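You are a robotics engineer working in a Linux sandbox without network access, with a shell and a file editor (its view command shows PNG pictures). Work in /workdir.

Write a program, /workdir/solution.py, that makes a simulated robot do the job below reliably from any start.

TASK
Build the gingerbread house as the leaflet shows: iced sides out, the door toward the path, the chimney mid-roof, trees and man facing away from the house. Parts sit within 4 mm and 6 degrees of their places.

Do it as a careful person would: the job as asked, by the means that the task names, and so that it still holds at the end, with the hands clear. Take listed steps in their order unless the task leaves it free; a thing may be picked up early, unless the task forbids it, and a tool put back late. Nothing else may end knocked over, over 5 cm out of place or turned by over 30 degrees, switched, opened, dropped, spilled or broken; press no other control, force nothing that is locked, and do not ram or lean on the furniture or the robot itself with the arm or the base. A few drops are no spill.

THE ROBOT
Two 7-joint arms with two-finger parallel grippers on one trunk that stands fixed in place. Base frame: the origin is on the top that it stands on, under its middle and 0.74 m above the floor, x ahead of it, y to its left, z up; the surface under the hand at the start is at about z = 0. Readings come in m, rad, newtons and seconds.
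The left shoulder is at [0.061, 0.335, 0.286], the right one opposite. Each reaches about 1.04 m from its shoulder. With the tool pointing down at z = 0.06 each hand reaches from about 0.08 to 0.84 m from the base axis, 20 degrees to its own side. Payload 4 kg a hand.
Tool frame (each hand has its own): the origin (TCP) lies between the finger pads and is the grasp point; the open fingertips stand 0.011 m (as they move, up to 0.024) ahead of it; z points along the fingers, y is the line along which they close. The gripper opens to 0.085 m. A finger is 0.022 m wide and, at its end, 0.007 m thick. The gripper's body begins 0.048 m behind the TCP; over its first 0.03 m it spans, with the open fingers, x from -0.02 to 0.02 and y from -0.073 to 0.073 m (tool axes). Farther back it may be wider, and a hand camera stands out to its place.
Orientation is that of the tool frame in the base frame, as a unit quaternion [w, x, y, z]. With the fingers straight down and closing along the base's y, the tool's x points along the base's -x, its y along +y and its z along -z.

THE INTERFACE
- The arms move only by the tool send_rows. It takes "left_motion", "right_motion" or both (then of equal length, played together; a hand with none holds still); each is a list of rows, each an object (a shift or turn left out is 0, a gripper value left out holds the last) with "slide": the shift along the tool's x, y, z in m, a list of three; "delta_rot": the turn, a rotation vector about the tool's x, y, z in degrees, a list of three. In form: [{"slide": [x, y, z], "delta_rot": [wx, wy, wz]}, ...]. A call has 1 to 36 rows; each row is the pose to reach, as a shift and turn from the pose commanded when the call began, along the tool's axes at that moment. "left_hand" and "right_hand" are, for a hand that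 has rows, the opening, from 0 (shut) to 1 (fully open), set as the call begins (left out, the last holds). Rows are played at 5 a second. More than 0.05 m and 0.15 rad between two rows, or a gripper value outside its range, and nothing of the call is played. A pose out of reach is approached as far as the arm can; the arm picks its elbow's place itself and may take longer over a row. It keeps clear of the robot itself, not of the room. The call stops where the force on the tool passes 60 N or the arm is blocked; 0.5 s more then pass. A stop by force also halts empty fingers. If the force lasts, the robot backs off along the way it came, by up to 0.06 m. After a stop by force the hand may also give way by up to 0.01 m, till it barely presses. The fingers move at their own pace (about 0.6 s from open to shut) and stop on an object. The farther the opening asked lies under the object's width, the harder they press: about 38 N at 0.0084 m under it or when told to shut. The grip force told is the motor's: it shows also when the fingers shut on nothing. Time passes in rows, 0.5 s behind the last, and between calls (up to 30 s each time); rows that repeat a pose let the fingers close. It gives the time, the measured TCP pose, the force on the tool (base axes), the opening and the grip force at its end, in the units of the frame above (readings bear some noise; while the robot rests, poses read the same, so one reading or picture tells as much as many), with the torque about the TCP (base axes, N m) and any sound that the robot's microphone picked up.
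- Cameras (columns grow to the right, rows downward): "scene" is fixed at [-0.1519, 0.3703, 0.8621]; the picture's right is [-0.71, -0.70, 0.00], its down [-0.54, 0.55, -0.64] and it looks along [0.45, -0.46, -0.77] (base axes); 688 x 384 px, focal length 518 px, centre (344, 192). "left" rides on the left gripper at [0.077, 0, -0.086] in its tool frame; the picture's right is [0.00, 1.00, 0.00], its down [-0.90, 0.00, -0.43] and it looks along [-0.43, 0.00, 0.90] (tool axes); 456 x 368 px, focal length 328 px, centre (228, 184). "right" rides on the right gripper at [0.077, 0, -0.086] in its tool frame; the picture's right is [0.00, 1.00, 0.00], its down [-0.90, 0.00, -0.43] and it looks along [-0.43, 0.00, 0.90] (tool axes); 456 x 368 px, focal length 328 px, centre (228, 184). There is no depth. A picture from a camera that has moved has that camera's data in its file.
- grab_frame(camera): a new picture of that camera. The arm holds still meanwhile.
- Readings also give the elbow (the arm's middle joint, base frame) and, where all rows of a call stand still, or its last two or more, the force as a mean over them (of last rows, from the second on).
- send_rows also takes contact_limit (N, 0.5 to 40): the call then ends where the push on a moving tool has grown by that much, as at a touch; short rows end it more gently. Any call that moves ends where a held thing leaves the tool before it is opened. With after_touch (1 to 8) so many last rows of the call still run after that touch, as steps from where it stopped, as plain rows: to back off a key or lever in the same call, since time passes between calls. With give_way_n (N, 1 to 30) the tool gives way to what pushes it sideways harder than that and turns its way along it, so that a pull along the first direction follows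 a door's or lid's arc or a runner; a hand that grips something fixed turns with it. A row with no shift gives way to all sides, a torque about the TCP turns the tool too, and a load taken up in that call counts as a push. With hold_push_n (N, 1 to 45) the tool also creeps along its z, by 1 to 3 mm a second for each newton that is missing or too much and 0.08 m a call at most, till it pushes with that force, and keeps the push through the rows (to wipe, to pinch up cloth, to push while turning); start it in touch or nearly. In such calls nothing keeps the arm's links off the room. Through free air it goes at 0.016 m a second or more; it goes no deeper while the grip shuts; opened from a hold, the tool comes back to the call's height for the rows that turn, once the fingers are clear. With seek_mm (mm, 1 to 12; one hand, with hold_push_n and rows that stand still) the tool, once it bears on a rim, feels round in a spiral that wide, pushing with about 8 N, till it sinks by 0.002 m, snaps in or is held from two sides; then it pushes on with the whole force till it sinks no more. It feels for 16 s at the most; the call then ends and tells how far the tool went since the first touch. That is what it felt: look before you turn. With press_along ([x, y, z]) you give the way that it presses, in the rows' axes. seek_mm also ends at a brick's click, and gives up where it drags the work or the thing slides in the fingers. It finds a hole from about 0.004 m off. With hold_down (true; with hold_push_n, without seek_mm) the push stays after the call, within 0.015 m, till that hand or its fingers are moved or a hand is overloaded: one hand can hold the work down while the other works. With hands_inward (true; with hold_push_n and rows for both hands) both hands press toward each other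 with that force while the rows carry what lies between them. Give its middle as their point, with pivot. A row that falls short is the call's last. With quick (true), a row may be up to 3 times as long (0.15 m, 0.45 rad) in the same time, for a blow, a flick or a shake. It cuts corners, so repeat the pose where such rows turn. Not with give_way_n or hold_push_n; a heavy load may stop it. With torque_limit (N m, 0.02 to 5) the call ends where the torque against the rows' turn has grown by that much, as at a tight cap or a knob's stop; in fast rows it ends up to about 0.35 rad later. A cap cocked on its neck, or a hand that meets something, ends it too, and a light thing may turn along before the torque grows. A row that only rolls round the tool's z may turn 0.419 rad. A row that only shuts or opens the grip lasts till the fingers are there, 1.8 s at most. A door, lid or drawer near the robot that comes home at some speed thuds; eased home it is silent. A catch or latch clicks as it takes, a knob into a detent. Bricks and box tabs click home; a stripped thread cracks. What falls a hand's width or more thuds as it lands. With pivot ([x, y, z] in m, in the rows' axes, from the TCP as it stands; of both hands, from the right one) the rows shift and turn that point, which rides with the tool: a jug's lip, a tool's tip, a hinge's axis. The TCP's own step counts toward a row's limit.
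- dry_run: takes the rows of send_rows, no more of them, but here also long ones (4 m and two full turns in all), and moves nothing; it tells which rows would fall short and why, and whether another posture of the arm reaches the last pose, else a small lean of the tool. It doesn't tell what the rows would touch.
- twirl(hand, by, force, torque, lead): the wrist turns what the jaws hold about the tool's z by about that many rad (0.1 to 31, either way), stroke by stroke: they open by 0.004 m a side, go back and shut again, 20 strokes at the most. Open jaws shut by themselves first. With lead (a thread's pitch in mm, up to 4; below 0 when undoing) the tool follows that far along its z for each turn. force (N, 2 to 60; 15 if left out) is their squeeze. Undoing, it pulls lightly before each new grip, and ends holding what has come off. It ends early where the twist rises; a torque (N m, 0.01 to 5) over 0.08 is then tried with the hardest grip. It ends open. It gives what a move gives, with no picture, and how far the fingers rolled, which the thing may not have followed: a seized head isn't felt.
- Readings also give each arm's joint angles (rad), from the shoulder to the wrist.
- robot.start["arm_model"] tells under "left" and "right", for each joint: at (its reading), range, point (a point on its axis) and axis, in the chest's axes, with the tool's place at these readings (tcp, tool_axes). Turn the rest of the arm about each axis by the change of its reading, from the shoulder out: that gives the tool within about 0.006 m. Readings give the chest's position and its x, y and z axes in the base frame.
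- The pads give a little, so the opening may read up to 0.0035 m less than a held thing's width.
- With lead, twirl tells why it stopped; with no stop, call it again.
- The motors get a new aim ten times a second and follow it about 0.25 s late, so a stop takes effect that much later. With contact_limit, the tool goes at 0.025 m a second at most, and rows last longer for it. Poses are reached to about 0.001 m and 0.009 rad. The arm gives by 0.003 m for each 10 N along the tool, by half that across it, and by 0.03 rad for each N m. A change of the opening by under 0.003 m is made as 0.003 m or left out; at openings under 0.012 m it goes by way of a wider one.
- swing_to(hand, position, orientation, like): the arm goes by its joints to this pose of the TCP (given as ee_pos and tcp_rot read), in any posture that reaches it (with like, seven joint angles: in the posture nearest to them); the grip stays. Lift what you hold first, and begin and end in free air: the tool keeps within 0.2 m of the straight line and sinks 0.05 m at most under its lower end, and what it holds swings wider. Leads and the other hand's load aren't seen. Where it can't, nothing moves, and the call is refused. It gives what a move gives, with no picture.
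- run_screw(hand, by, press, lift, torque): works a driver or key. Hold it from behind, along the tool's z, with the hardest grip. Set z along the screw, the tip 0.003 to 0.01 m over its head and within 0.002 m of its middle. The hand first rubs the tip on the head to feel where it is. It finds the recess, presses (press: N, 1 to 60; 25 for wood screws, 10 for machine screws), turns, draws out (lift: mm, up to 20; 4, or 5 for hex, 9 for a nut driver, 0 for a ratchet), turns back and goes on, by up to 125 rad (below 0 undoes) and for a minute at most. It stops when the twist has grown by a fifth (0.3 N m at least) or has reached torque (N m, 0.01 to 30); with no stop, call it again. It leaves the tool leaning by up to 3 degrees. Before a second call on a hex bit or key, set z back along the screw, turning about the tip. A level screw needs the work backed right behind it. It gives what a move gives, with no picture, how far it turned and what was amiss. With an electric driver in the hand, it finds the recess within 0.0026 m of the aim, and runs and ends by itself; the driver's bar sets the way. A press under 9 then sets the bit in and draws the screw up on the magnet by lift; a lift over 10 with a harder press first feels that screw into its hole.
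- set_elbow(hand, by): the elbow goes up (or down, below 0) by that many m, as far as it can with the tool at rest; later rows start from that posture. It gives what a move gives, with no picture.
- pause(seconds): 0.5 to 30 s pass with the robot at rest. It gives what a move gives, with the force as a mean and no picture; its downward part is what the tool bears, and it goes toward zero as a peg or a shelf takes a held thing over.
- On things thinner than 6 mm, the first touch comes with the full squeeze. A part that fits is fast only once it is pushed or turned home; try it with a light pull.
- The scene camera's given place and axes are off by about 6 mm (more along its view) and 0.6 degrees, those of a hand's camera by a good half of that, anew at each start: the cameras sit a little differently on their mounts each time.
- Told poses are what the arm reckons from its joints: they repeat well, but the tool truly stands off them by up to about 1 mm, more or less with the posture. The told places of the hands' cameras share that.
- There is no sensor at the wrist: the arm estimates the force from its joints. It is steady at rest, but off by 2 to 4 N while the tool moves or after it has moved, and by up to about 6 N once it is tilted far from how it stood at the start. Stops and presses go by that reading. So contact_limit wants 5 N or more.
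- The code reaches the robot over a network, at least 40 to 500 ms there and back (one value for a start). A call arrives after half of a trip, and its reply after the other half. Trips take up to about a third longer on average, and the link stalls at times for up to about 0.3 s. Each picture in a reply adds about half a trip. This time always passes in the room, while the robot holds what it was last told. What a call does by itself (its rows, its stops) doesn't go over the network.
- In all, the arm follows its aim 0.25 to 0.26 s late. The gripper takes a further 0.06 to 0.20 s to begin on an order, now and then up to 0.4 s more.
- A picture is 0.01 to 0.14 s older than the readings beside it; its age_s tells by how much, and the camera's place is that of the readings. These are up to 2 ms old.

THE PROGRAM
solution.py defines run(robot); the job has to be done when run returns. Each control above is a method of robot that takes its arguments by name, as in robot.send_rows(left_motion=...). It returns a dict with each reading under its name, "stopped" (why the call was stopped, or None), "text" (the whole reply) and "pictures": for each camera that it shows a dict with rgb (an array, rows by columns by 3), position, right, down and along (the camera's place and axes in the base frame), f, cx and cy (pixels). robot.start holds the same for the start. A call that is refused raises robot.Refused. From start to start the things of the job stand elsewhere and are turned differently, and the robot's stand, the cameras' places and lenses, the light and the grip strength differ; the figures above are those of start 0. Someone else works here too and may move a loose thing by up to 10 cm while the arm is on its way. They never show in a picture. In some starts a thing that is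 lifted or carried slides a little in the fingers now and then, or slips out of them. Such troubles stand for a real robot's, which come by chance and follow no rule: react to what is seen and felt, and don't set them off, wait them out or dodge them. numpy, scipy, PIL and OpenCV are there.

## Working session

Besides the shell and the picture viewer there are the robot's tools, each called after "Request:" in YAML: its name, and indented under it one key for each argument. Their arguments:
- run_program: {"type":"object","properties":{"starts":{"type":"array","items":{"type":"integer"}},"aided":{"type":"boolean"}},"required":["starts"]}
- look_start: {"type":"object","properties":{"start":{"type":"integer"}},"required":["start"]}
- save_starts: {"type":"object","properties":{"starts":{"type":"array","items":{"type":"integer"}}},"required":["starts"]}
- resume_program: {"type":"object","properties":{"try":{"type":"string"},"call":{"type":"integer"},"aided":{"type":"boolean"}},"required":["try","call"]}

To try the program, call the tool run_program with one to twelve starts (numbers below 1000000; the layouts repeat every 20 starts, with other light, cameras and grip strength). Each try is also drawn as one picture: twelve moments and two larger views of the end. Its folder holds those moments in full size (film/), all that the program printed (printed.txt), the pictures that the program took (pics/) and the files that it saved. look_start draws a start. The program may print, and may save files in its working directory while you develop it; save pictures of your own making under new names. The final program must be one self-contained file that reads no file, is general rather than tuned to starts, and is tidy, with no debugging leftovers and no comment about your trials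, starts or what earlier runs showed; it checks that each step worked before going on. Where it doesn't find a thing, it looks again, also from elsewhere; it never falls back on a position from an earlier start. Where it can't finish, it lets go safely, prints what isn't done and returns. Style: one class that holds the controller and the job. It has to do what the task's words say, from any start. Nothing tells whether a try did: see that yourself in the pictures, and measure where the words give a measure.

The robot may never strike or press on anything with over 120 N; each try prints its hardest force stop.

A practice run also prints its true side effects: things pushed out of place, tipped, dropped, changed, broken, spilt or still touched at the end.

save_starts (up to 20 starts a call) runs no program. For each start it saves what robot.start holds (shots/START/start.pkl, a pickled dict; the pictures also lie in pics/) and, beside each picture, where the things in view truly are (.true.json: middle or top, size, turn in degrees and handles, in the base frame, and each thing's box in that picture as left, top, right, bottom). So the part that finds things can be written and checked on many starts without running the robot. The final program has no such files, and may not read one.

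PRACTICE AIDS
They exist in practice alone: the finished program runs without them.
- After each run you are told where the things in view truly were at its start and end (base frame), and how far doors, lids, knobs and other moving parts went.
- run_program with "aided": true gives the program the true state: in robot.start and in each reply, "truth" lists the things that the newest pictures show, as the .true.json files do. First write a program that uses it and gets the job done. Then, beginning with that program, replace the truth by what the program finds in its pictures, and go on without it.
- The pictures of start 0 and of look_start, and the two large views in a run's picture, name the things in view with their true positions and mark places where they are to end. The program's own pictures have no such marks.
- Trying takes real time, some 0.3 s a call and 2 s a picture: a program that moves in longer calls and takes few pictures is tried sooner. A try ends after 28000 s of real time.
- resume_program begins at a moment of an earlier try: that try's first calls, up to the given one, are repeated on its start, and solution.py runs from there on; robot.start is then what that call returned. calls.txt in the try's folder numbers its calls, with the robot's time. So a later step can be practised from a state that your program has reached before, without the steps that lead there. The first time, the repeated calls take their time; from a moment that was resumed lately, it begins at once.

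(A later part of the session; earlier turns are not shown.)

```bash
cd /workdir && wc -l src/*.py && cat src/f_job.py
```

```text
   79 src/a_geometry.py
  200 src/b_shapes.py
   90 src/c_render.py
  366 src/d_vision.py
  111 src/e_arms.py
  695 src/f_job.py
 1541 total
# ---------------------------------------------------------------- the job

SLOPE = turn(x=-50) @ shift(0, -3, -73.2)
# The leaflet's steps: the part, its pose on the cake board, how far it slides down into place and
# on how many of the first steps it rests.
STEPS = [("wall", SLOTS["wall"][0], 9, 0), ("wall", SLOTS["wall"][1], 9, 0),
         ("door gable", shift(y=-10), 63, 2), ("window gable", shift(y=70) @ turn(z=180), 63, 2),
         ("roof", shift(0, 30, 100) @ turn(z=90) @ SLOPE, 17, 4), ("roof", shift(0, 30, 100) @ turn(z=-90) @ SLOPE, 17, 4),
         ("chimney", shift(0, 30, 95.5), 12, 6),
         ("tree", SLOTS["tree"][0], 9, 0), ("tree", SLOTS["tree"][1], 9, 0), ("man", SLOTS["man"][0], 9, 0)]
FAMILIES = [("door gable", "window gable"), ("wall",), ("roof",), ("tree", "man"), ("chimney",)]
BOARD_TOP, CAKE_TOP = 12.0, 22.0
HOVER = 70.0
HAND_OVER = 6.0
AKIN = (25, 25, 30, 10, 10, 10)
TRIES, SETBACKS = 5, 12


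class Setback(Exception):
    """A step did not go as planned."""


class HouseBuilder:
    def __init__(self, robot):
        self.robot = robot
        self.rng = np.random.default_rng(0)
        self.hands = [SimpleNamespace(name=name, arm=arm_of(robot.start, name), bias=np.zeros(3), mount=np.eye(4),
                                      tint=None, load=None, parked=False) for name in ("left", "right")]
        self.steps = [SimpleNamespace(kind=kind, entry=entry, rests_on=rests_on, part=None, tries=0,
                                      poses=[pose, pose @ turn(z=180)] if kind == "chimney" else [pose])
                      for kind, pose, entry, rests_on in STEPS]
        self.parts = [SimpleNamespace(kind=step.kind, pose=None, last=None) for step in self.steps]
        self.cake = self.board = None
        self.doubts = []
        self.read(robot.start)

    # ------------------------------------------------------------ moving the hands

    def read(self, reply):
        for hand in self.hands:
            rotation = Rotation.from_quat(np.roll(reply[f"{hand.name}_tcp_rot"], -1)).as_matrix()
            hand.pose = frame(rotation, 1000 * np.array(reply[f"{hand.name}_ee_pos"]) + hand.bias)
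            hand.joints = np.array(reply[f"{hand.name}_joint angles"])
            hand.opening = 1000 * reply[f"{hand.name}_gripper_width"]
            hand.squeeze = reply[f"{hand.name}_gripper_force"]
            if hand.load:
                hand.load.part.pose = hand.pose @ hand.load.pose

    def other(self, hand):
        return self.hands[hand is self.hands[0]]

    def rows(self, hand, poses):
        steps = [offset(hand.pose, pose) for pose in poses]
        return {f"{hand.name}_motion": [{"slide": (step[:3] / 1000).tolist(), "delta_rot": step[3:].tolist()} for step in steps]}

    def play(self, hand, poses, **options):
        """Sends the tool through the poses. Tells whether it got to the last one without a touch."""
        hand.parked = False
        for first in range(0, len(poses), 20):
            some = poses[first:first + 20]
            reply = self.robot.send_rows(**self.rows(hand, some + some[-1:]), **options)
            self.read(reply)
            stop = reply["stopped"] or ""
            if hand.load and "left the tool" in stop:
                raise self.dropped(hand)
            if stop and "contact_limit" in options:
                return False
            if stop:
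                raise Setback(f"the {hand.name} hand was stopped")
        if norm(offset(hand.pose, poses[-1])) > 6:
            raise Setback(f"the {hand.name} hand did not get where it was sent")
        return True

    def in_reach(self, hand, poses):
        """Whether the robot itself expects to get through these poses."""
        some = poses[::-(len(poses) // 36 + 1)][::-1]
        return "fall short" not in self.robot.dry_run(**self.rows(hand, some))["text"]

    def move(self, hand, pose, length=15.0, **options):
        return self.play(hand, between(hand.pose, pose, length), **options)

    def set_fingers(self, hand, opening):
        self.read(self.robot.send_rows(**self.rows(hand, [hand.pose] * 3), **{f"{hand.name}_hand": opening / 85}))

    def route(self, hand, target):
        """Poses that lead to the target the way that the joints like, over whatever stands between."""
        strain, joints = posture(hand.arm, target)
        if np.isinf(strain):
            raise Setback(f"the {hand.name} hand cannot reach where it should go")
        shares = np.linspace(0, 1, 25)
        path = forward(hand.arm, hand.joints + np.outer(shares, joints - hand.joints))[0]
        first, last = offset(path[0], hand.pose), offset(path[-1], target)
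        path = np.array([pose @ nudge(first + share * (last - first)) for pose, share in zip(path, shares)])
        path[:, 2, 3] = np.linspace(hand.pose[2, 3], target[2, 3], len(path))
        lifts = self.lifts(self.bulk(hand), path)
        needed = maximum_filter(np.where(lifts > 0, path[:, 2, 3] + lifts, 0), 9)
        path[:, 2, 3] = uniform_filter(np.maximum(path[:, 2, 3], needed), 5, mode="nearest")
        length, angle = (25, 5) if hand.load else (38, 6.5)
        return paced([hand.pose, *path, target], length, angle)

    def travel(self, hand, target):
        self.play(hand, self.route(hand, target))

    def park(self, hand):
        if not hand.parked:
            side = hand.arm.side
            self.travel(hand, shift(270, 500 * side, 300) @ turn(z=130 * side) @ DOWN)
            hand.parked = True

    # ------------------------------------------------------------ the room for the hands

    def ground(self, points, inset=0.0):
        """The height of the table or board under the points, if each board were that much smaller all round."""
        heights = np.zeros(points.shape[:-1])
        for pose, half in ((self.board, (149, 329)), (self.cake, (99.5, 99.5))):
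            if pose is not None:
                heights[(np.abs(moved(inv(pose), points)[..., :2]) + inset < half).all(axis=-1)] = pose[2, 3]
        return heights

    def floor(self, points):
        """The ground, with a slope behind the parts board that keeps the hands off the leaflet."""
        if self.board is None:
            return self.ground(points)
        return np.maximum(self.ground(points), ((moved(inv(self.board), points)[..., 0] - 158) / 0.45).clip(0, 270))

    def things(self, without=()):
        """Kind and pose of the boards and of the parts whose places are known."""
        parts = [(part.kind, part.pose) for part in self.parts if all(part is not skipped for skipped in without)]
        boards = [("table", self.board), ("board", self.board), ("cake", self.cake)]
        return [(kind, pose) for kind, pose in boards + parts if pose is not None]

    def obstacles(self, without=()):
        cloud = np.concatenate([np.zeros((0, 3))] + [moved(pose, shape_of(kind).cloud) for kind, pose in self.things(without)])
        return cloud[cloud[:, 2] > self.ground(cloud) + 2]

    def bulk(self, hand):
        """Points all over the hand and its load, in the tool frame."""
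        points = hand_shape(round(hand.opening)).cloud
        return np.r_[points, moved(hand.load.pose, shape_of(hand.load.part.kind).cloud[::3])] if hand.load else points

    def lifts(self, points, poses):
        """How much higher each pose has to be for these points to keep 30 mm from everything."""
        corner, cell = np.array([-200, -800]), 5
        grid = np.mgrid[corner[0]:1000:cell, corner[1]:800:cell, 0:1].squeeze(3).transpose(1, 2, 0).astype(float)
        heights = self.floor(grid).clip(115 if any(part.pose is None for part in self.parts) else 0)

        def cells(cloud):
            index = ((cloud[..., :2] - corner) / cell).round().astype(int).clip(0, np.array(heights.shape) - 1)
            return index[..., 0], index[..., 1]

        cloud = self.obstacles([hand.load.part for hand in self.hands if hand.load])
        np.maximum.at(heights, cells(cloud), cloud[:, 2])
        heights = cv2.dilate(heights, cv2.getStructuringElement(cv2.MORPH_ELLIPSE, (11, 11)))
        clouds = np.array([moved(pose, points) for pose in poses])
        return (heights[cells(clouds)] + 30 - clouds[..., 2]).max(axis=1)

    # ------------------------------------------------------------ looking

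    def look(self, hand):
        picture = self.robot.grab_frame(camera=hand.name)["pictures"][hand.name]
        told = frame(true_rotation([picture[axis] for axis in ("right", "down", "along")]),
                     1000 * np.array(picture["position"]))
        tool = told @ inv(CAMERA)
        hand.bias, hand.pose = hand.bias + tool[:3, 3] - hand.pose[:3, 3], tool
        white = white_of(picture["rgb"])
        rgb = (picture["rgb"] / (white if hand.tint is None else hand.tint * white.mean())).astype(np.float32)
        return SimpleNamespace(pose=told @ hand.mount, tool=tool, focal=picture["f"], rgb=rgb, shares=colour_shares(rgb),
                               centre=np.array([picture["cx"], picture["cy"]]) - 0.5, tint=white / white.mean(),
                               hands=[(hand_shape(round(each.opening)), each.pose) for each in self.hands])

    def look_at(self, hand, point, distance, yaw, tilt=0.0):
        """A picture of the point from that far, or farther where things stand in the way; None if out of reach."""
        poses = [shift(*point) @ turn(z=yaw) @ turn(y=tilt) @ DOWN @ frame(CAMERA[:3, :3]) @ shift(z=-distance - more)
                 @ inv(CAMERA) for more in range(0, 120, 20)]
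        for pose, lift in zip(poses, self.lifts(self.bulk(hand), poses)):
            if lift <= 0 and np.isfinite(posture(hand.arm, pose)[0]):
                self.travel(hand, pose)
                return self.look(hand)
        return None

    def looks(self, hand, aims):
        """Pictures with the open hand; the aims' yaws count toward the hand's own side."""
        self.park(self.other(hand))
        if hand.opening < 80:
            self.set_fingers(hand, 85)
        views = [self.look_at(hand, point, distance, yaw * hand.arm.side, tilt) for point, distance, yaw, tilt in aims]
        return [view for view in views if view]

    def ring(self, hand):
        """Pictures of the cake board from three sides."""
        return self.looks(hand, [(self.cake[:3, 3] + (0, aside * hand.arm.side, 0), distance, yaw, 10)
                                 for aside, distance, yaw in ((-20, 300, 90), (50, 250, 180), (50, 250, 0))])

    def backdrops(self, views, things):
        """For each picture, a drawing of the hands and of these things."""
        drawings = []
        for view in views:
            drawings.append(blank(view.rgb.shape[:2]))
            for shape, pose in view.hands + [(shape_of(kind), pose) for kind, pose in things]:
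                draw(drawings[-1], view, shape, pose)
        return drawings

    def evidence(self, views, things):
        backdrops = self.backdrops(views, things)
        return views, backdrops, [score_planes(view, backdrop) for view, backdrop in zip(views, backdrops)]

    # ------------------------------------------------------------ knowing where things are

    def find_board(self, views, kind, colour, top, things):
        """The fit of the cake board or parts board, wherever it lies."""
        evidence = self.evidence(views, things)
        grid = np.mgrid[40:600:5, -450:450:5, 0:1].reshape(3, -1).T + (0, 0, top + 2)
        spots = likely_spots(*evidence, grid, colour)
        bottom = top + shape_of(kind).corners[:, 2].min()
        guesses = seek(*evidence, kind, colour, spots, lambda points: np.full(points.shape[:-1], bottom), self.rng)
        found = best_fit(*evidence, kind, guesses) if guesses else None
        return levelled(found.pose, top) if found and found.support > 0.38 else None

    def find_cake(self, hand):
        for y, yaw in ((0, 90), (180, 90), (-180, 90), (0, 10), (0, 170)):
            views = self.looks(hand, [((320, y * hand.arm.side, 20), 380, yaw, 0)])
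            pose = self.find_board(views, "cake", PINK, CAKE_TOP, []) if views else None
            if pose is not None:
                return self.put_cake(pose)
        raise Setback("the cake board is not to be seen")

    def put_cake(self, pose):
        """Notes where the cake board lies, and with it all that stands on it."""
        for step in self.steps:
            if step.part:
                step.part.pose = pose @ inv(self.cake) @ step.part.pose
        self.cake = pose

    def calibrate(self, hand, views):
        """Finds how the camera truly sits on its mount from its pictures of the cake board. Tells whether they show it."""
        standing = [(step.kind, step.part.pose) for step in self.steps if step.part]
        found = fit(views, self.backdrops(views, standing), shape_of("cake"), self.cake, (5, 5, 0.3, 0.05, 0.05, 3),
                    (12, 8, 5, 3, 2), (4, 4, 4, 0.5, 0.5, 0.5) if hand.tint is None else (0.2, 0.2, 0.2, 0.02, 0.02, 0.02))
        if found.support < 0.55:
            return False
        self.put_cake(levelled(found.pose, CAKE_TOP))
        if hand.tint is None:
            hand.mount, hand.tint = found.mount, np.median([view.tint for view in views], axis=0)
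            for view in views:
                view.pose = view.pose @ found.mount
        return True

    def circle_cake(self, hand):
        """Pictures from around the cake board, which is looked for if it isn't where it was."""
        for attempt in range(3):
            if attempt or self.cake is None:
                self.find_cake(hand)
            views = self.ring(hand)
            if views and self.calibrate(hand, views):
                return views
        raise Setback("the cake board is not to be made out")

    def track_cake(self, views, step):
        """Measures the cake board anew, together with the parts that the step rests on."""
        under = self.steps[:step.rests_on]
        shape = make_shape(shape_of("cake").faces
                           + [face for each in under for face in placed(each.poses[0], shape_of(each.kind).faces)])
        things = [thing for thing in self.things([each.part for each in under]) if thing[0] != "cake"]
        found = fit(views, self.backdrops(views, things), shape, self.cake, (3, 3, 0.5, 0.1, 0.1, 2), (10, 6, 4, 2))
        if found.support < 0.55:
            raise Setback("the cake board or the house is not as it was")
        self.put_cake(levelled(found.pose, CAKE_TOP))

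    def refit(self, part, views, spread):
        planes = [score_planes(view) for view in views]
        return rated_fit(views, self.backdrops(views, self.things([part])), planes, part.kind, part.pose, spread)

    def miss(self, step, pose):
        """How far a part at that pose is from the step's place; up to 1 counts as there."""
        middle = shift(*shape_of(step.kind).middle)
        errors = [offset(self.cake @ goal @ middle, pose @ middle) for goal in step.poses]
< truncated lines 285-416 >
...f.hands):
            if grasp.cost > best.cost:
                break
            tool = part.pose @ grasp.pose
            cost = grasp.cost + self.effort(hand, grasp, tool, cloud) + self.doubt(hand, tool)
            cost += 0.1 * hand.parked + 0.2 * (part.pose[1, 3] * hand.arm.side < 0)
            if cost < best.cost:
                picks.append((cost, hand, grasp))
                cost += self.best_goal(hand, grasp, step, cloud)[0]
            if cost < best.cost:
                best = SimpleNamespace(cost=cost, part=part, hand=hand, grasp=grasp, two_hands=False)
        for cost, hand, grasp in sorted(picks, key=lambda pick: pick[0])[:8]:
            if cost + HAND_OVER < best.cost:
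                cost += HAND_OVER + self.meeting(hand, grasp, grasp.pose, part, step)[0]
                if cost < best.cost:
                    best = SimpleNamespace(cost=cost, part=part, hand=hand, grasp=grasp, two_hands=True)
        return best

    def plan(self, step):
        """The best way to do the step that leaves a good way to do its twin. Strays go first."""
        parts = self.free_parts(step)
        twins = [each for each in self.steps if each.kind == step.kind and each is not step and not each.part]
        ways = [self.best_way(step, part) for part in parts]
        for way in ways:
            way.cost += sum(min(self.best_way(twin, part).cost, 40) for twin in twins for part in parts if part is not way.part)
        best = min(ways, key=lambda way: way.cost - 50 * self.strays(way.part))
        if np.isinf(best.cost):
            raise Setback(f"there is no way to take hold of the {step.kind}")
        return best

    def free_parts(self, step):
        return [part for part in self.parts if part.kind == step.kind and part.pose is not None
                and all(each.part is not part for each in self.steps)]

    def strays(self, part):
        """Whether the part lies over the cake board, where it is in the way."""
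        return bool((np.abs(moved(inv(self.cake) @ part.pose, shape_of(part.kind).corners)[:, :2]).max(axis=1) < 95).any())

    def meeting(self, giver, first, held, part, step):
        """Cost, grasp and the part's pose for handing it over; held is the giver's tool in the part's frame."""
        taker, cloud = self.other(giver), self.obstacles([part])
        fingers = np.concatenate([moved(held @ shift(z=-back), hand_shape(round(first.opening)).edge_points)
                                  for back in (0, 15)])
        best = (np.inf, None, None)
        for grasp in grasps_of(step.kind):
            if grasp.cost + 2 > best[0]:
                break
            gap = min(hand_gap(grasp.pose @ shift(z=-back), grasp.opening, fingers) for back in (0, 25))
            cost = grasp.cost + max(12 - gap, 0) / 3 + self.best_goal(taker, grasp, step, cloud)[0] if gap > 4 else np.inf
            if not cost + 2 < best[0]:
                continue
            across = unit(grasp.pose[:3, 2] - held[:3, 2]) * giver.arm.side
            up = -grasp.pose[:3, 2] - held[:3, 2] + 0.1 * held[:3, 0]
            up = unit(up - across * (up @ across))
            upright = frame(np.array([np.cross(across, up), across, up])) @ shift(*-shape_of(step.kind).middle)
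            points = np.r_[moved(held, hand_shape(85).cloud), moved(grasp.pose, hand_shape(85).cloud), shape_of(step.kind).corners]
            pitches = range(0, 360, 45) if grasp.pose[:3, 2] @ held[:3, 2] < -0.9 else (-25, 0, 25)
            poses = [shift(x, y, 100) @ turn(y=pitch) @ upright for x, y, pitch in product((290, 370), (-150, 150), pitches)]
            for pose, lift in zip(poses, self.lifts(points, poses)):
                pose = shift(z=lift + 1) @ pose
                strain = sum(max(posture(hand.arm, pose @ tool @ shift(z=-back))[0] for back in (0, 120))
                             for hand, tool in ((giver, held), (taker, grasp.pose)))
                if cost + strain + pose[2, 3] / 100 < best[0]:
                    best = (cost + strain + pose[2, 3] / 100, grasp, pose)
        return best

    # ------------------------------------------------------------ handling parts

    def dropped(self, hand):
        load, hand.load = hand.load, None
        load.part.last, load.part.pose = load.source, None
        return Setback(f"the {load.part.kind} slipped out of the {hand.name} hand")

    def withdraw(self, hand, distance=HOVER):
        """Opens the fingers and draws them back along themselves."""
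        hand.load = None
        self.set_fingers(hand, hand.grasp.opening)
        clear = hand.pose @ shift(z=-30)
        self.play(hand, between(hand.pose, clear, 8) + between(clear, hand.pose @ shift(z=-distance), 20))

    def close_up(self, hand, part):
        """Measures a part from close by; where the picture allows it, as resting squarely on the ground."""
        views, shape = [self.look(hand)], shape_of(part.kind)
        found = self.refit(part, views, (3, 3, 2, 2, 2, 3))
        if not found.sure:
            raise Setback(f"the {part.kind} is not where it was")
        up = found.pose[2, :3]
        upright = np.abs(up) == np.abs(up).max()
        squared = frame(Rotation.align_vectors(up, up * upright)[0].as_matrix())
        pose = found.pose @ shift(*shape.middle) @ squared @ shift(*-shape.middle)
        corners = moved(pose, shape.corners)
        part.pose = shift(z=(self.ground(corners) - corners[:, 2]).max()) @ pose
        resting = self.refit(part, views, np.r_[np.where(upright, 0.4, 3), np.where(upright, 3, 0.2)])
        at_rest = norm(offset(found.pose, resting.pose)) < 8 and resting.support > found.support - 0.04
        part.pose = resting.pose if at_rest else found.pose

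    def grip(self, hand, part, grasp):
        """From the hand's place before the part: looks at it once more, closes in and grips it lightly."""
        hand.grasp = grasp
        self.set_fingers(hand, 0)
        self.set_fingers(hand, grasp.opening)
        for _ in range(3):
            self.close_up(hand, part)
            source, tool = part.pose, part.pose @ grasp.pose
            if norm(offset(hand.pose, tool @ shift(z=-HOVER))) < 5:
                break
            self.move(hand, tool @ shift(z=-HOVER))
        near = tool @ shift(z=10 - HOVER)
        self.play(hand, between(hand.pose, near, 5) + between(near, tool, 5), contact_limit=7)
        for tighter in (0, 1.2, 2.4) if norm(offset(hand.pose, tool)[:3]) < 4 else ():
            self.set_fingers(hand, grasp.shut - tighter)
            if hand.squeeze > 2:
                hold = nudge(offset(hand.pose, tool) * (1, 0, 1, 0, 1, 0)) @ inv(grasp.pose)
                hand.load = SimpleNamespace(part=part, source=source, first=hold, pose=hold, rim=None)
                if grasp.face:
                    hand.load.rim = note_rim(*self.behind_load(hand, self.look(hand)), hold)
                return
            self.set_fingers(hand, grasp.opening)
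        self.withdraw(hand)
        raise Setback(f"the {hand.name} hand got no hold on the {part.kind}")

    def behind_load(self, hand, view):
        return view, self.backdrops([view], self.things([hand.load.part]))[0], hand.load.part.kind

    def measure_load(self, hand, view):
        """Finds how the part sits in the fingers."""
        load, seen = hand.load, self.behind_load(hand, view)
        squash = min(hand.opening / hand.grasp.width, 1) - 1.01
        if load.rim:
            load.rim.slip = find_slip(*seen, load.rim)
            found = fit_held(*seen, slipped(load.rim.slip[None]) @ load.first, (0.5, 0.5, 0.1, 0.7, 0.1, 0.7), squash)
        else:
            found = fit_held(*seen, [load.first], (1, 0.7, 1, 1.5, 1.5, 1.5), squash)
            shifted = fit_held(*seen, [load.first, *likely_holds(*seen, hand.grasp)], (4, 1, 4, 6, 6, 6), squash)
            if shifted.support > found.support + 0.07:
                found, load.first = shifted, inv(view.tool) @ shifted.pose
        if found.support < 0.5:
            raise Setback(f"the {load.part.kind} sits badly in the hand") if hand.squeeze > 1 else self.dropped(hand)
        load.pose, load.part.pose = inv(view.tool) @ found.pose, found.pose

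    def pick(self, hand, part, grasp):
        self.travel(hand, part.pose @ grasp.pose @ shift(z=-HOVER))
        self.grip(hand, part, grasp)
        self.move(hand, shift(z=20) @ hand.pose, 6)
        self.move(hand, shift(z=max(self.lifts(self.bulk(hand), [hand.pose])[0], 10)) @ hand.pose, 25)
        self.measure_load(hand, self.look(hand))

    def hand_over(self, giver, step):
        taker, part = self.other(giver), giver.load.part
        cost, grasp, pose = self.meeting(giver, giver.grasp, inv(giver.load.pose), part, step)
        if np.isinf(cost):
            raise Setback(f"the {part.kind} cannot be handed over")
        self.travel(giver, pose @ inv(giver.load.pose))
        self.measure_load(giver, self.look(giver))
        self.travel(taker, part.pose @ grasp.pose @ shift(z=-120))
        self.move(taker, part.pose @ grasp.pose @ shift(z=-HOVER))
        self.grip(taker, part, grasp)
        self.withdraw(giver, 120)
        self.park(giver)
        self.measure_load(taker, self.look(taker))

    def set_in(self, hand, step):
        """Lines the load up over its place, lowers it till it is seated and lets go."""
        part = hand.load.part

        def goal():
            grasp = SimpleNamespace(**{**vars(hand.grasp), "pose": inv(hand.load.pose)})
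            cost, pose = self.best_goal(hand, grasp, step, self.obstacles([part]), 0)
            if np.isinf(cost):
                raise Setback(f"the {part.kind} has moved in the fingers so that it cannot be set in")
            return pose @ shift(z=1.3 if step.kind == "roof" else 0)

        def tool(height):
            return shift(z=height) @ self.cake @ place @ inv(hand.load.pose)

        place = goal()
        self.travel(hand, tool(step.entry + 40))
        for _ in range(3):
            for height, allowed in ((40, 4), (6, 1.5)):
                for _ in range(3):
                    if norm(offset(hand.pose, tool(step.entry + height))) > 2:
                        self.move(hand, tool(step.entry + height), 10)
                    view = self.look(hand)
                    self.measure_load(hand, view)
                    self.track_cake([view], step)
                    error = (self.cake @ place)[:2, 3] - part.pose[:2, 3]
                    if norm(np.r_[error, offset(part.pose, self.cake @ place)[3:]]) < allowed:
                        break
                    goal()
            depth = 4 if hand.grasp.face and step.kind != "roof" else 1.5
            self.play(hand, between(hand.pose, tool(step.entry + 3), 3) + between(tool(step.entry + 3), tool(3), 3)
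                      + between(tool(3), tool(-depth), 1.5), contact_limit=6)
            self.measure_load(hand, self.look(hand))
            if self.miss(step, part.pose) < 1.4:
                break
            self.move(hand, shift(z=step.entry + 15 + (self.cake @ place - part.pose)[2, 3]) @ hand.pose, 5)
        else:
            raise Setback(f"the {part.kind} does not go into its place")
        self.withdraw(hand)
        return part

    def check(self, hand, part, step):
        """Measures a part that was just set in, from where the hand is and from its side."""
        views = [self.look(hand)]
        middle = moved(part.pose, shape_of(part.kind).middle)
        outward = -part.pose[:3, 1]
        yaw = np.degrees(np.arctan2(-outward[1], -outward[0]))
        side = self.look_at(hand, middle, 200, yaw) or self.look_at(hand, middle, 200, yaw + 180)
        views += [side] if side else []
        self.track_cake(views, step)
        found = self.refit(part, views, (3, 3, 3, 3, 3, 3))
        part.pose = found.pose
        if not found.sure or self.miss(step, part.pose) > 1:
            raise Setback(f"the {part.kind} is not in its place")
        self.tick_off()

    def carry_out(self, step):
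        while True:
            way = self.plan(step)
            hand, tool = way.hand, way.part.pose @ way.grasp.pose
            self.park(self.other(hand))
            if self.doubt(hand, tool) >= 20 or self.in_reach(hand, self.route(hand, tool @ shift(z=-HOVER)) + [tool]):
                break
            self.doubts.append((hand, tool, 20))
        self.doubts.append((hand, tool, 1))
        self.pick(hand, way.part, way.grasp)
        if way.two_hands:
            self.hand_over(hand, step)
            hand = self.other(hand)
        self.set_in(hand, step)
        self.check(hand, way.part, step)

    def put_back(self, hand):
        """Lowers the load where it was taken till it touches, and lets go."""
        self.park(self.other(hand))
        tool = hand.load.source @ inv(hand.load.pose)
        self.travel(hand, shift(z=max(self.lifts(self.bulk(hand), [tool])[0], 0)) @ tool)
        points = moved(hand.pose, self.bulk(hand))
        self.move(hand, shift(z=(self.ground(points) - points[:, 2]).max() - 2) @ hand.pose, 3, contact_limit=6)
        self.withdraw(hand)

    # ------------------------------------------------------------ the whole job

    def next_step(self):
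        return next((step for step in self.steps if not step.part and step.tries < TRIES and self.free_parts(step)
                     and all(each.part for each in self.steps[:step.rests_on]) and not self.covered(step)), None)

    def build(self):
        known = inspected = False
        setbacks = 0
        while setbacks < SETBACKS:
            try:
                for hand in self.hands:
                    if hand.load:
                        self.put_back(hand)
                if not known:
                    self.survey()
                    known = True
                step = self.next_step()
                if step:
                    step.tries += 1
                    inspected = False
                    self.carry_out(step)
                elif inspected:
                    break
                else:
                    inspected = True
                    self.confirm_parts(self.circle_cake(min(self.hands, key=lambda hand: hand.parked)))
                    known = all(step.part for step in self.steps)
            except (Setback, self.robot.Refused) as reason:
                print(f"Looking again: {reason}.")
                setbacks, known = setbacks + 1, False
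        self.finish()

    def finish(self):
        for hand in self.hands:
            try:
                if hand.load:
                    self.put_back(hand)
                self.park(hand)
            except (Setback, self.robot.Refused) as reason:
                print(f"The {hand.name} hand stays where it is: {reason}.")
        undone = [step.kind for step in self.steps if not step.part]
        print(f"Not in place: {', '.join(undone)}." if undone else "The gingerbread house is built.")


def run(robot):
    HouseBuilder(robot).build()
```

```bash
cd /workdir && cat src/e_arms.py
```

```text
# ---------------------------------------------------------------- arms and grasps

CAMERA = frame(np.array([[0, -0.9028, -0.4301], [1, 0, 0], [0, -0.4301, 0.9028]]), (76.8, 0, -86.1))
WRIST = 310.0


def true_rotation(columns):
    return Rotation.from_matrix(np.transpose(columns)).as_matrix()


def arm_of(start, name):
    model = start["arm_model"][name]
    chest = frame(true_rotation(start["chest axes"]), 1000 * np.array(start["chest position"]))
    axes = np.array(model["axis"]) @ chest[:3, :3].T
    return SimpleNamespace(at=np.array(model["at"]), limits=np.array(model["range"]), side=1 if name == "left" else -1,
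                           points=moved(chest, 1000 * np.array(model["point"])), axes=axes / norm(axes, axis=1)[:, None],
                           tool=chest @ frame(true_rotation(model["tool_axes"]), 1000 * np.array(model["tcp"])))


def forward(arm, joints):
    """For rows of joint angles: the tool's poses, and each joint's point and axis."""
    poses, points, axes = np.tile(np.eye(4), (len(joints), 1, 1)), [], []
    for point, axis, angles in zip(arm.points, arm.axes, (joints - arm.at).T):
        points.append(poses[:, :3, :3] @ point + poses[:, :3, 3])
        axes.append(poses[:, :3, :3] @ axis)
        step = np.tile(np.eye(4), (len(joints), 1, 1))
        step[:, :3, :3] = Rotation.from_rotvec(np.outer(angles, axis)).as_matrix()
        step[:, :3, 3] = point - step[:, :3, :3] @ point
        poses = poses @ step
    return poses @ arm.tool, np.stack(points, axis=1), np.stack(axes, axis=1)


def posture(arm, pose):
    """The strain of the easiest joint angles for that pose of the tool (infinite if out of reach), and those angles."""
    wrist = pose[:3, 3] - WRIST * pose[:3, 2] - arm.points[1]
    joints = np.array([(-arm.side * np.arctan2(wrist[1], wrist[0]), 0.5, swivel, 1.7, 0, 1, 0)
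                       for swivel in np.linspace(-1.05, 1.05, 7)])
    tools, _, axes = forward(arm, joints)
    joints[:, 6] = np.arctan2((np.cross(tools[:, :3, 0], pose[:3, 0]) * axes[:, 6]).sum(axis=1), tools[:, :3, 0] @ pose[:3, 0])
    free = [0, 1, 3, 4, 5, 6]
    for _ in range(30):
        tools, points, axes = forward(arm, joints)
        twist = Rotation.from_matrix(pose[:3, :3] @ tools[:, :3, :3].transpose(0, 2, 1)).as_rotvec()
        error = np.c_[pose[:3, 3] - tools[:, :3, 3], 300 * twist]
        if np.abs(error).max() < 0.2:
            break
        slopes = np.concatenate([np.cross(axes, tools[:, None, :3, 3] - points), 300 * axes], axis=2)[:, free]
        step = (slopes @ np.linalg.solve(slopes.transpose(0, 2, 1) @ slopes + 100 * np.eye(6), error[..., None]))[..., 0]
        joints[:, free] += step * np.minimum(1, 0.5 / (np.abs(step).max(axis=1, keepdims=True) + 1e-9))
    joints = (joints + np.pi) % (2 * np.pi) - np.pi
    spare = np.minimum(joints - arm.limits[:, 0], arm.limits[:, 1] - joints)
    strain = 0.3 * joints[:, 2] ** 2 + 0.1 * joints[:, 4] ** 2 + 20 * ((0.35 - spare).clip(0) ** 2).sum(axis=1)
    strain[(spare.min(axis=1) < 0.05) | (np.abs(error).max(axis=1) > 1)] = np.inf
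    return strain.min(), joints[strain.argmin()]


def hand_gap(pose, opening, cloud):
    """How far the hand at that pose keeps from the points at least, up to 25 mm; below 0 where they are inside it."""
    shape, points = hand_shape(round(opening)), moved(inv(pose), cloud)
    points = points[(points[:, 2] < 50) & (np.abs(points[:, 0] - 20) < 105) & (np.abs(points[:, 1]) < 100)]
    heights = shape.normals @ points.T - (shape.normals * shape.corners[shape.first[:-1]]).sum(axis=1)[:, None]
    return np.maximum.reduceat(heights, shape.solids).min(initial=25)


@lru_cache
def grasps_of(kind):
    """The ways to hold that kind of part, the surest first. A grasp's pose is the tool's in the part's frame."""
    shape, grasps = shape_of(kind), []
    x, y, z = np.eye(3)

    def add(tip, way, closing, width, cost, hold):
        for side in (closing, -closing):
            pose = frame(np.c_[np.cross(side, way), side, way], tip - fingertip(width) * way)
            opening = min(width + 14, 85)
            if hold == "knob" or hand_gap(pose, opening, shape.cloud) > 3:
                grasps.append(SimpleNamespace(pose=pose, width=width, opening=opening, cost=cost, hold=hold,
                                              shut=width - (1.3 if hold == "face" else 2.8)))

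    def pinch(closing, width, angles, sides, depths, cost, hold):
        """Grasps across the closing axis that come in from the top, turned by each angle about that axis."""
        faces = shape.skin[np.abs(shape.skin_normals @ closing) > 0.99]
        for angle, side, depth in product(angles, sides, depths):
            way = turn(*angle * closing)[:3, :3] @ -z
            along, across = faces @ way, (faces - shape.middle * z) @ np.cross(closing, way) - side
            lane = np.abs(across) < 11
            if lane.sum() < 40:
                continue
            reach = along[lane].min() + depth
            covered = (lane & (along < reach) & (along > reach - 22)).sum() * 1.5 ** 2 / 2
            tip = way * reach + np.cross(closing, way) * (side + (shape.middle * z) @ np.cross(closing, way))
            if covered > 9 * min(depth, 22) and not (kind == "roof" and norm(tip - (0, 0, 34)) < 22):
                shallow = 0.6 * ((depths[0] - depth) / 12) ** 2
                add(tip, way, closing, width, cost + abs(angle) / 40 + abs(side) / 25 + shallow, hold)

    angles = sorted({*range(-150, 181, 30), -45, -15, 15, 45})
    if kind == "chimney":
        pinch(y, 23.8, angles, [0], (23, 16), 0, "body")
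        pinch(x, 29.4, angles, [0], (23, 16), 0.5, "body")
        return sorted(grasps, key=lambda grasp: grasp.cost)
    if kind == "roof":
        for angle in range(0, 180, 30):
            add(np.array([0, -4.5, 34]), y, turn(y=angle)[:3, :3] @ z, 18.6, np.sin(np.radians(angle)), "knob")
    pinch(y, 5.8, angles, [0] if kind in ("tree", "man") else (0, -15, 15, -30, 30), (40, 33, 26, 16),
          4 if kind == "roof" else 0, "face")
    rims = {"wall": [((at, 0, 31.2), z, 62.4) for at in (0, -21, 21)], "roof": [((at, 0, 36), z, 71.4) for at in (0, -21, 21)],
            "tree": [((0, 0, 12), x, 39.4)], "man": [((0, 0, 6), x, 28), ((0, 0, 36.6), x, 38.8)]}
    for middle, closing, width in rims.get(kind, [((at, 0, 33.8), z, 67.6) for at in (-49, 49)]):
        for way, (depth, cost) in product((y, -y), ((7, 4), (1.5, 4.5))):
            add(middle + depth * way, way, closing, width, cost + abs(middle[0]) / 50, "edge")
    return sorted(grasps, key=lambda grasp: grasp.cost)
```

```bash
cd /workdir && sed -n 283,420p src/f_job.py
```

```text
    def covered(self, step):
        """Whether a part stands in its place on top of this step's."""
        return any(later.part and any(step is each for each in self.steps[:later.rests_on]) for later in self.steps)

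    def confirm_parts(self, views):
        """Measures the known parts anew, from the top of the house down, and forgets those that are gone."""
        standing = [step.part for step in self.steps[::-1] if step.part]
        for part in standing + [part for part in self.parts if all(part is not each for each in standing)]:
            if part.pose is None or any(step.part is part and self.covered(step) for step in self.steps):
                continue
            found = self.refit(part, views, (4, 4, 4, 4, 4, 4))
            if found.length > 12:
                part.last, part.pose = part.pose, found.pose if found.sure else None
                self.tick_off()

    def unexplained(self, evidence):
        """Points in the room at which the pictures show gingerbread that no known part explains."""
        grid = np.mgrid[20:600:5, -450:450:5, 3:165:6].reshape(3, -1).T.astype(float)
        return likely_spots(*evidence, grid[grid[:, 2] > self.floor(grid)], BROWN)

    def usual_places(self, part):
        """Where the part was last seen, the racks and its places on the cake board."""
        racks = [self.board @ shift(x, y) @ turn(z=yaw) for x, y, _, _ in RACKS for yaw in (-90, 90)]
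        goals = [self.cake @ step.poses[0] for step in self.steps if step.kind == part.kind]
        return np.array(racks + goals + ([] if part.last is None else [part.last]))

    def search_parts(self, views):
        """Looks for the missing parts in their usual places, then in whatever gingerbread is left unexplained."""
        in_vain = {family: [] for family in FAMILIES}
        for attempt, family, part in product(range(4), FAMILIES, self.parts):
            if part.pose is not None or part.kind not in family:
                continue
            evidence = self.evidence(views, self.things())
            if attempt:
                spots = self.unexplained(evidence)
                for middle in in_vain[family]:
                    spots = spots[norm(spots - middle, axis=1) > 25]
                guesses = seek(*evidence, part.kind, BROWN, spots, partial(self.ground, inset=5), self.rng)
            else:
                guesses = self.usual_places(part)
                gains = agreement(*evidence, shape_of(part.kind), guesses)[0]
                guesses = [guesses[i] for i in np.argsort(-gains)[:2] if gains[i] > 0]
            if not guesses:
                continue
            missing = {each.kind: each for each in self.parts if each.pose is None and each.kind in family}
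            best = max((best_fit(*evidence, kind, guesses) for kind in missing), key=lambda found: (found.sure, found.merit))
            if best.sure:
                missing[best.kind].kind, part.kind, part.pose = part.kind, best.kind, best.pose
            elif attempt > 1:
                in_vain[family].append(moved(guesses[0], shape_of(part.kind).middle))

    def tell_apart(self, views, parts):
        """With all the others drawn in, settles which way round each part is, and which of its family."""
        for family in FAMILIES:
            members = [part for part in parts if part.kind in family and part.pose is not None]
            fits = []
            for part in members:
                evidence = self.evidence(views, self.things([part]))
                fits.append({kind: best_fit(*evidence, kind, [part.pose]) for kind in family})
            best = max(permutations(part.kind for part in members),
                       key=lambda kinds: sum(found[kind].merit for found, kind in zip(fits, kinds)))
            for part, found, kind in zip(members, fits, best):
                part.kind, part.pose = kind, found[kind].pose if found[kind].sure else None

    def take_stock(self, views):
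        self.confirm_parts(views)
        missing = [part for part in self.parts if part.pose is None]
        self.search_parts(views)
        self.tell_apart(views, missing)
        self.tick_off()
        return all(part.pose is not None for part in self.parts)

    def survey(self):
        """Finds the boards and all parts; while one is missing, from more places."""
        views = []
        hands = sorted(self.hands, key=lambda hand: hand.parked)
        for hand in hands:
            y = hand.arm.side
            views += self.circle_cake(hand)
            views += self.looks(hand, [((320, 220 * y, 20), 380, 25, 0), ((320, 200 * y, 20), 380, 90, 0),
                                       ((370, 270 * y, 20), 380, 150, 0)])
        for attempt in range(3):
            if self.board is None:
                self.board = self.find_board(views, "board", SLATE, BOARD_TOP, self.things())
        if self.board is None:
            raise Setback("the parts board is not to be seen")
        if self.board[0, 0] < 0:
            self.board = self.board @ turn(z=180)
        for hand in hands[::-1]:
            if self.take_stock(views):
                return
            y = hand.arm.side
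            views += self.looks(hand, [((200, 300 * y, 10), 300, 100, 0), ((160, 60 * y, 10), 300, 170, 0),
                                       ((470, 60 * y, 10), 320, 10, 0), ((470, 330 * y, 10), 320, 30, 0),
                                       (self.cake[:3, 3], 280, 270, 0)])
        self.take_stock(views)

    # ------------------------------------------------------------ choosing hand and grasp

    def effort(self, hand, grasp, tool, cloud, least_gap=1.5):
        """What it costs to have the tool there with that grasp: infinite without room or reach."""
        corners = moved(tool, hand_shape(round(grasp.width)).corners)
        if tool[2, 2] > -0.4 or (corners[:, 2] - self.floor(corners)).min() < 0.5:
            return np.inf
        gap = min(hand_gap(pose, grasp.opening, cloud) for pose in (tool, tool @ shift(z=-25), shift(z=20) @ tool))
        if gap < least_gap:
            return np.inf
        strain = max(posture(hand.arm, pose)[0] for pose in (tool, shift(z=40) @ tool @ shift(z=-HOVER)))
        from_other_arm = norm((moved(tool, (0, 0, -WRIST)) - self.other(hand).arm.points[1])[:2])
        return strain + max(6 - gap, 0) ** 2 / 10 + max(200 - from_other_arm, 0) ** 2 / 900

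    def doubt(self, hand, tool):
        """What speaks against gripping there: that it was tried before, or is out of reach."""
        return sum(weight for who, pose, weight in self.doubts if who is hand and norm(offset(pose, tool) / AKIN) < 1)

    def best_goal(self, hand, grasp, step, cloud, least_gap=1.5):
        """The cost and the pose of the easiest way round to set the part in."""
        return min(((self.effort(hand, grasp, self.cake @ goal @ grasp.pose, cloud, least_gap), goal) for goal in step.poses),
                   key=lambda option: option[0])

    def best_way(self, step, part):
        """The hand and grasp that bring this part to its place, if need be by way of the other hand."""
        cloud, picks = self.obstacles([part]), []
        best = SimpleNamespace(cost=np.inf, part=part)
        for grasp, hand in product(grasps_of(step.kind), self.hands):
            if grasp.cost > best.cost:
                break
            tool = part.pose @ grasp.pose
            cost = grasp.cost + self.effort(hand, grasp, tool, cloud) + self.doubt(hand, tool)
            cost += 0.1 * hand.parked + 0.2 * (part.pose[1, 3] * hand.arm.side < 0)
            if cost < best.cost:
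                picks.append((cost, hand, grasp))
                cost += self.best_goal(hand, grasp, step, cloud)[0]
            if cost < best.cost:
                best = SimpleNamespace(cost=cost, part=part, hand=hand, grasp=grasp, two_hands=False)
        for cost, hand, grasp in sorted(picks, key=lambda pick: pick[0])[:8]:
            if cost + HAND_OVER < best.cost:
```

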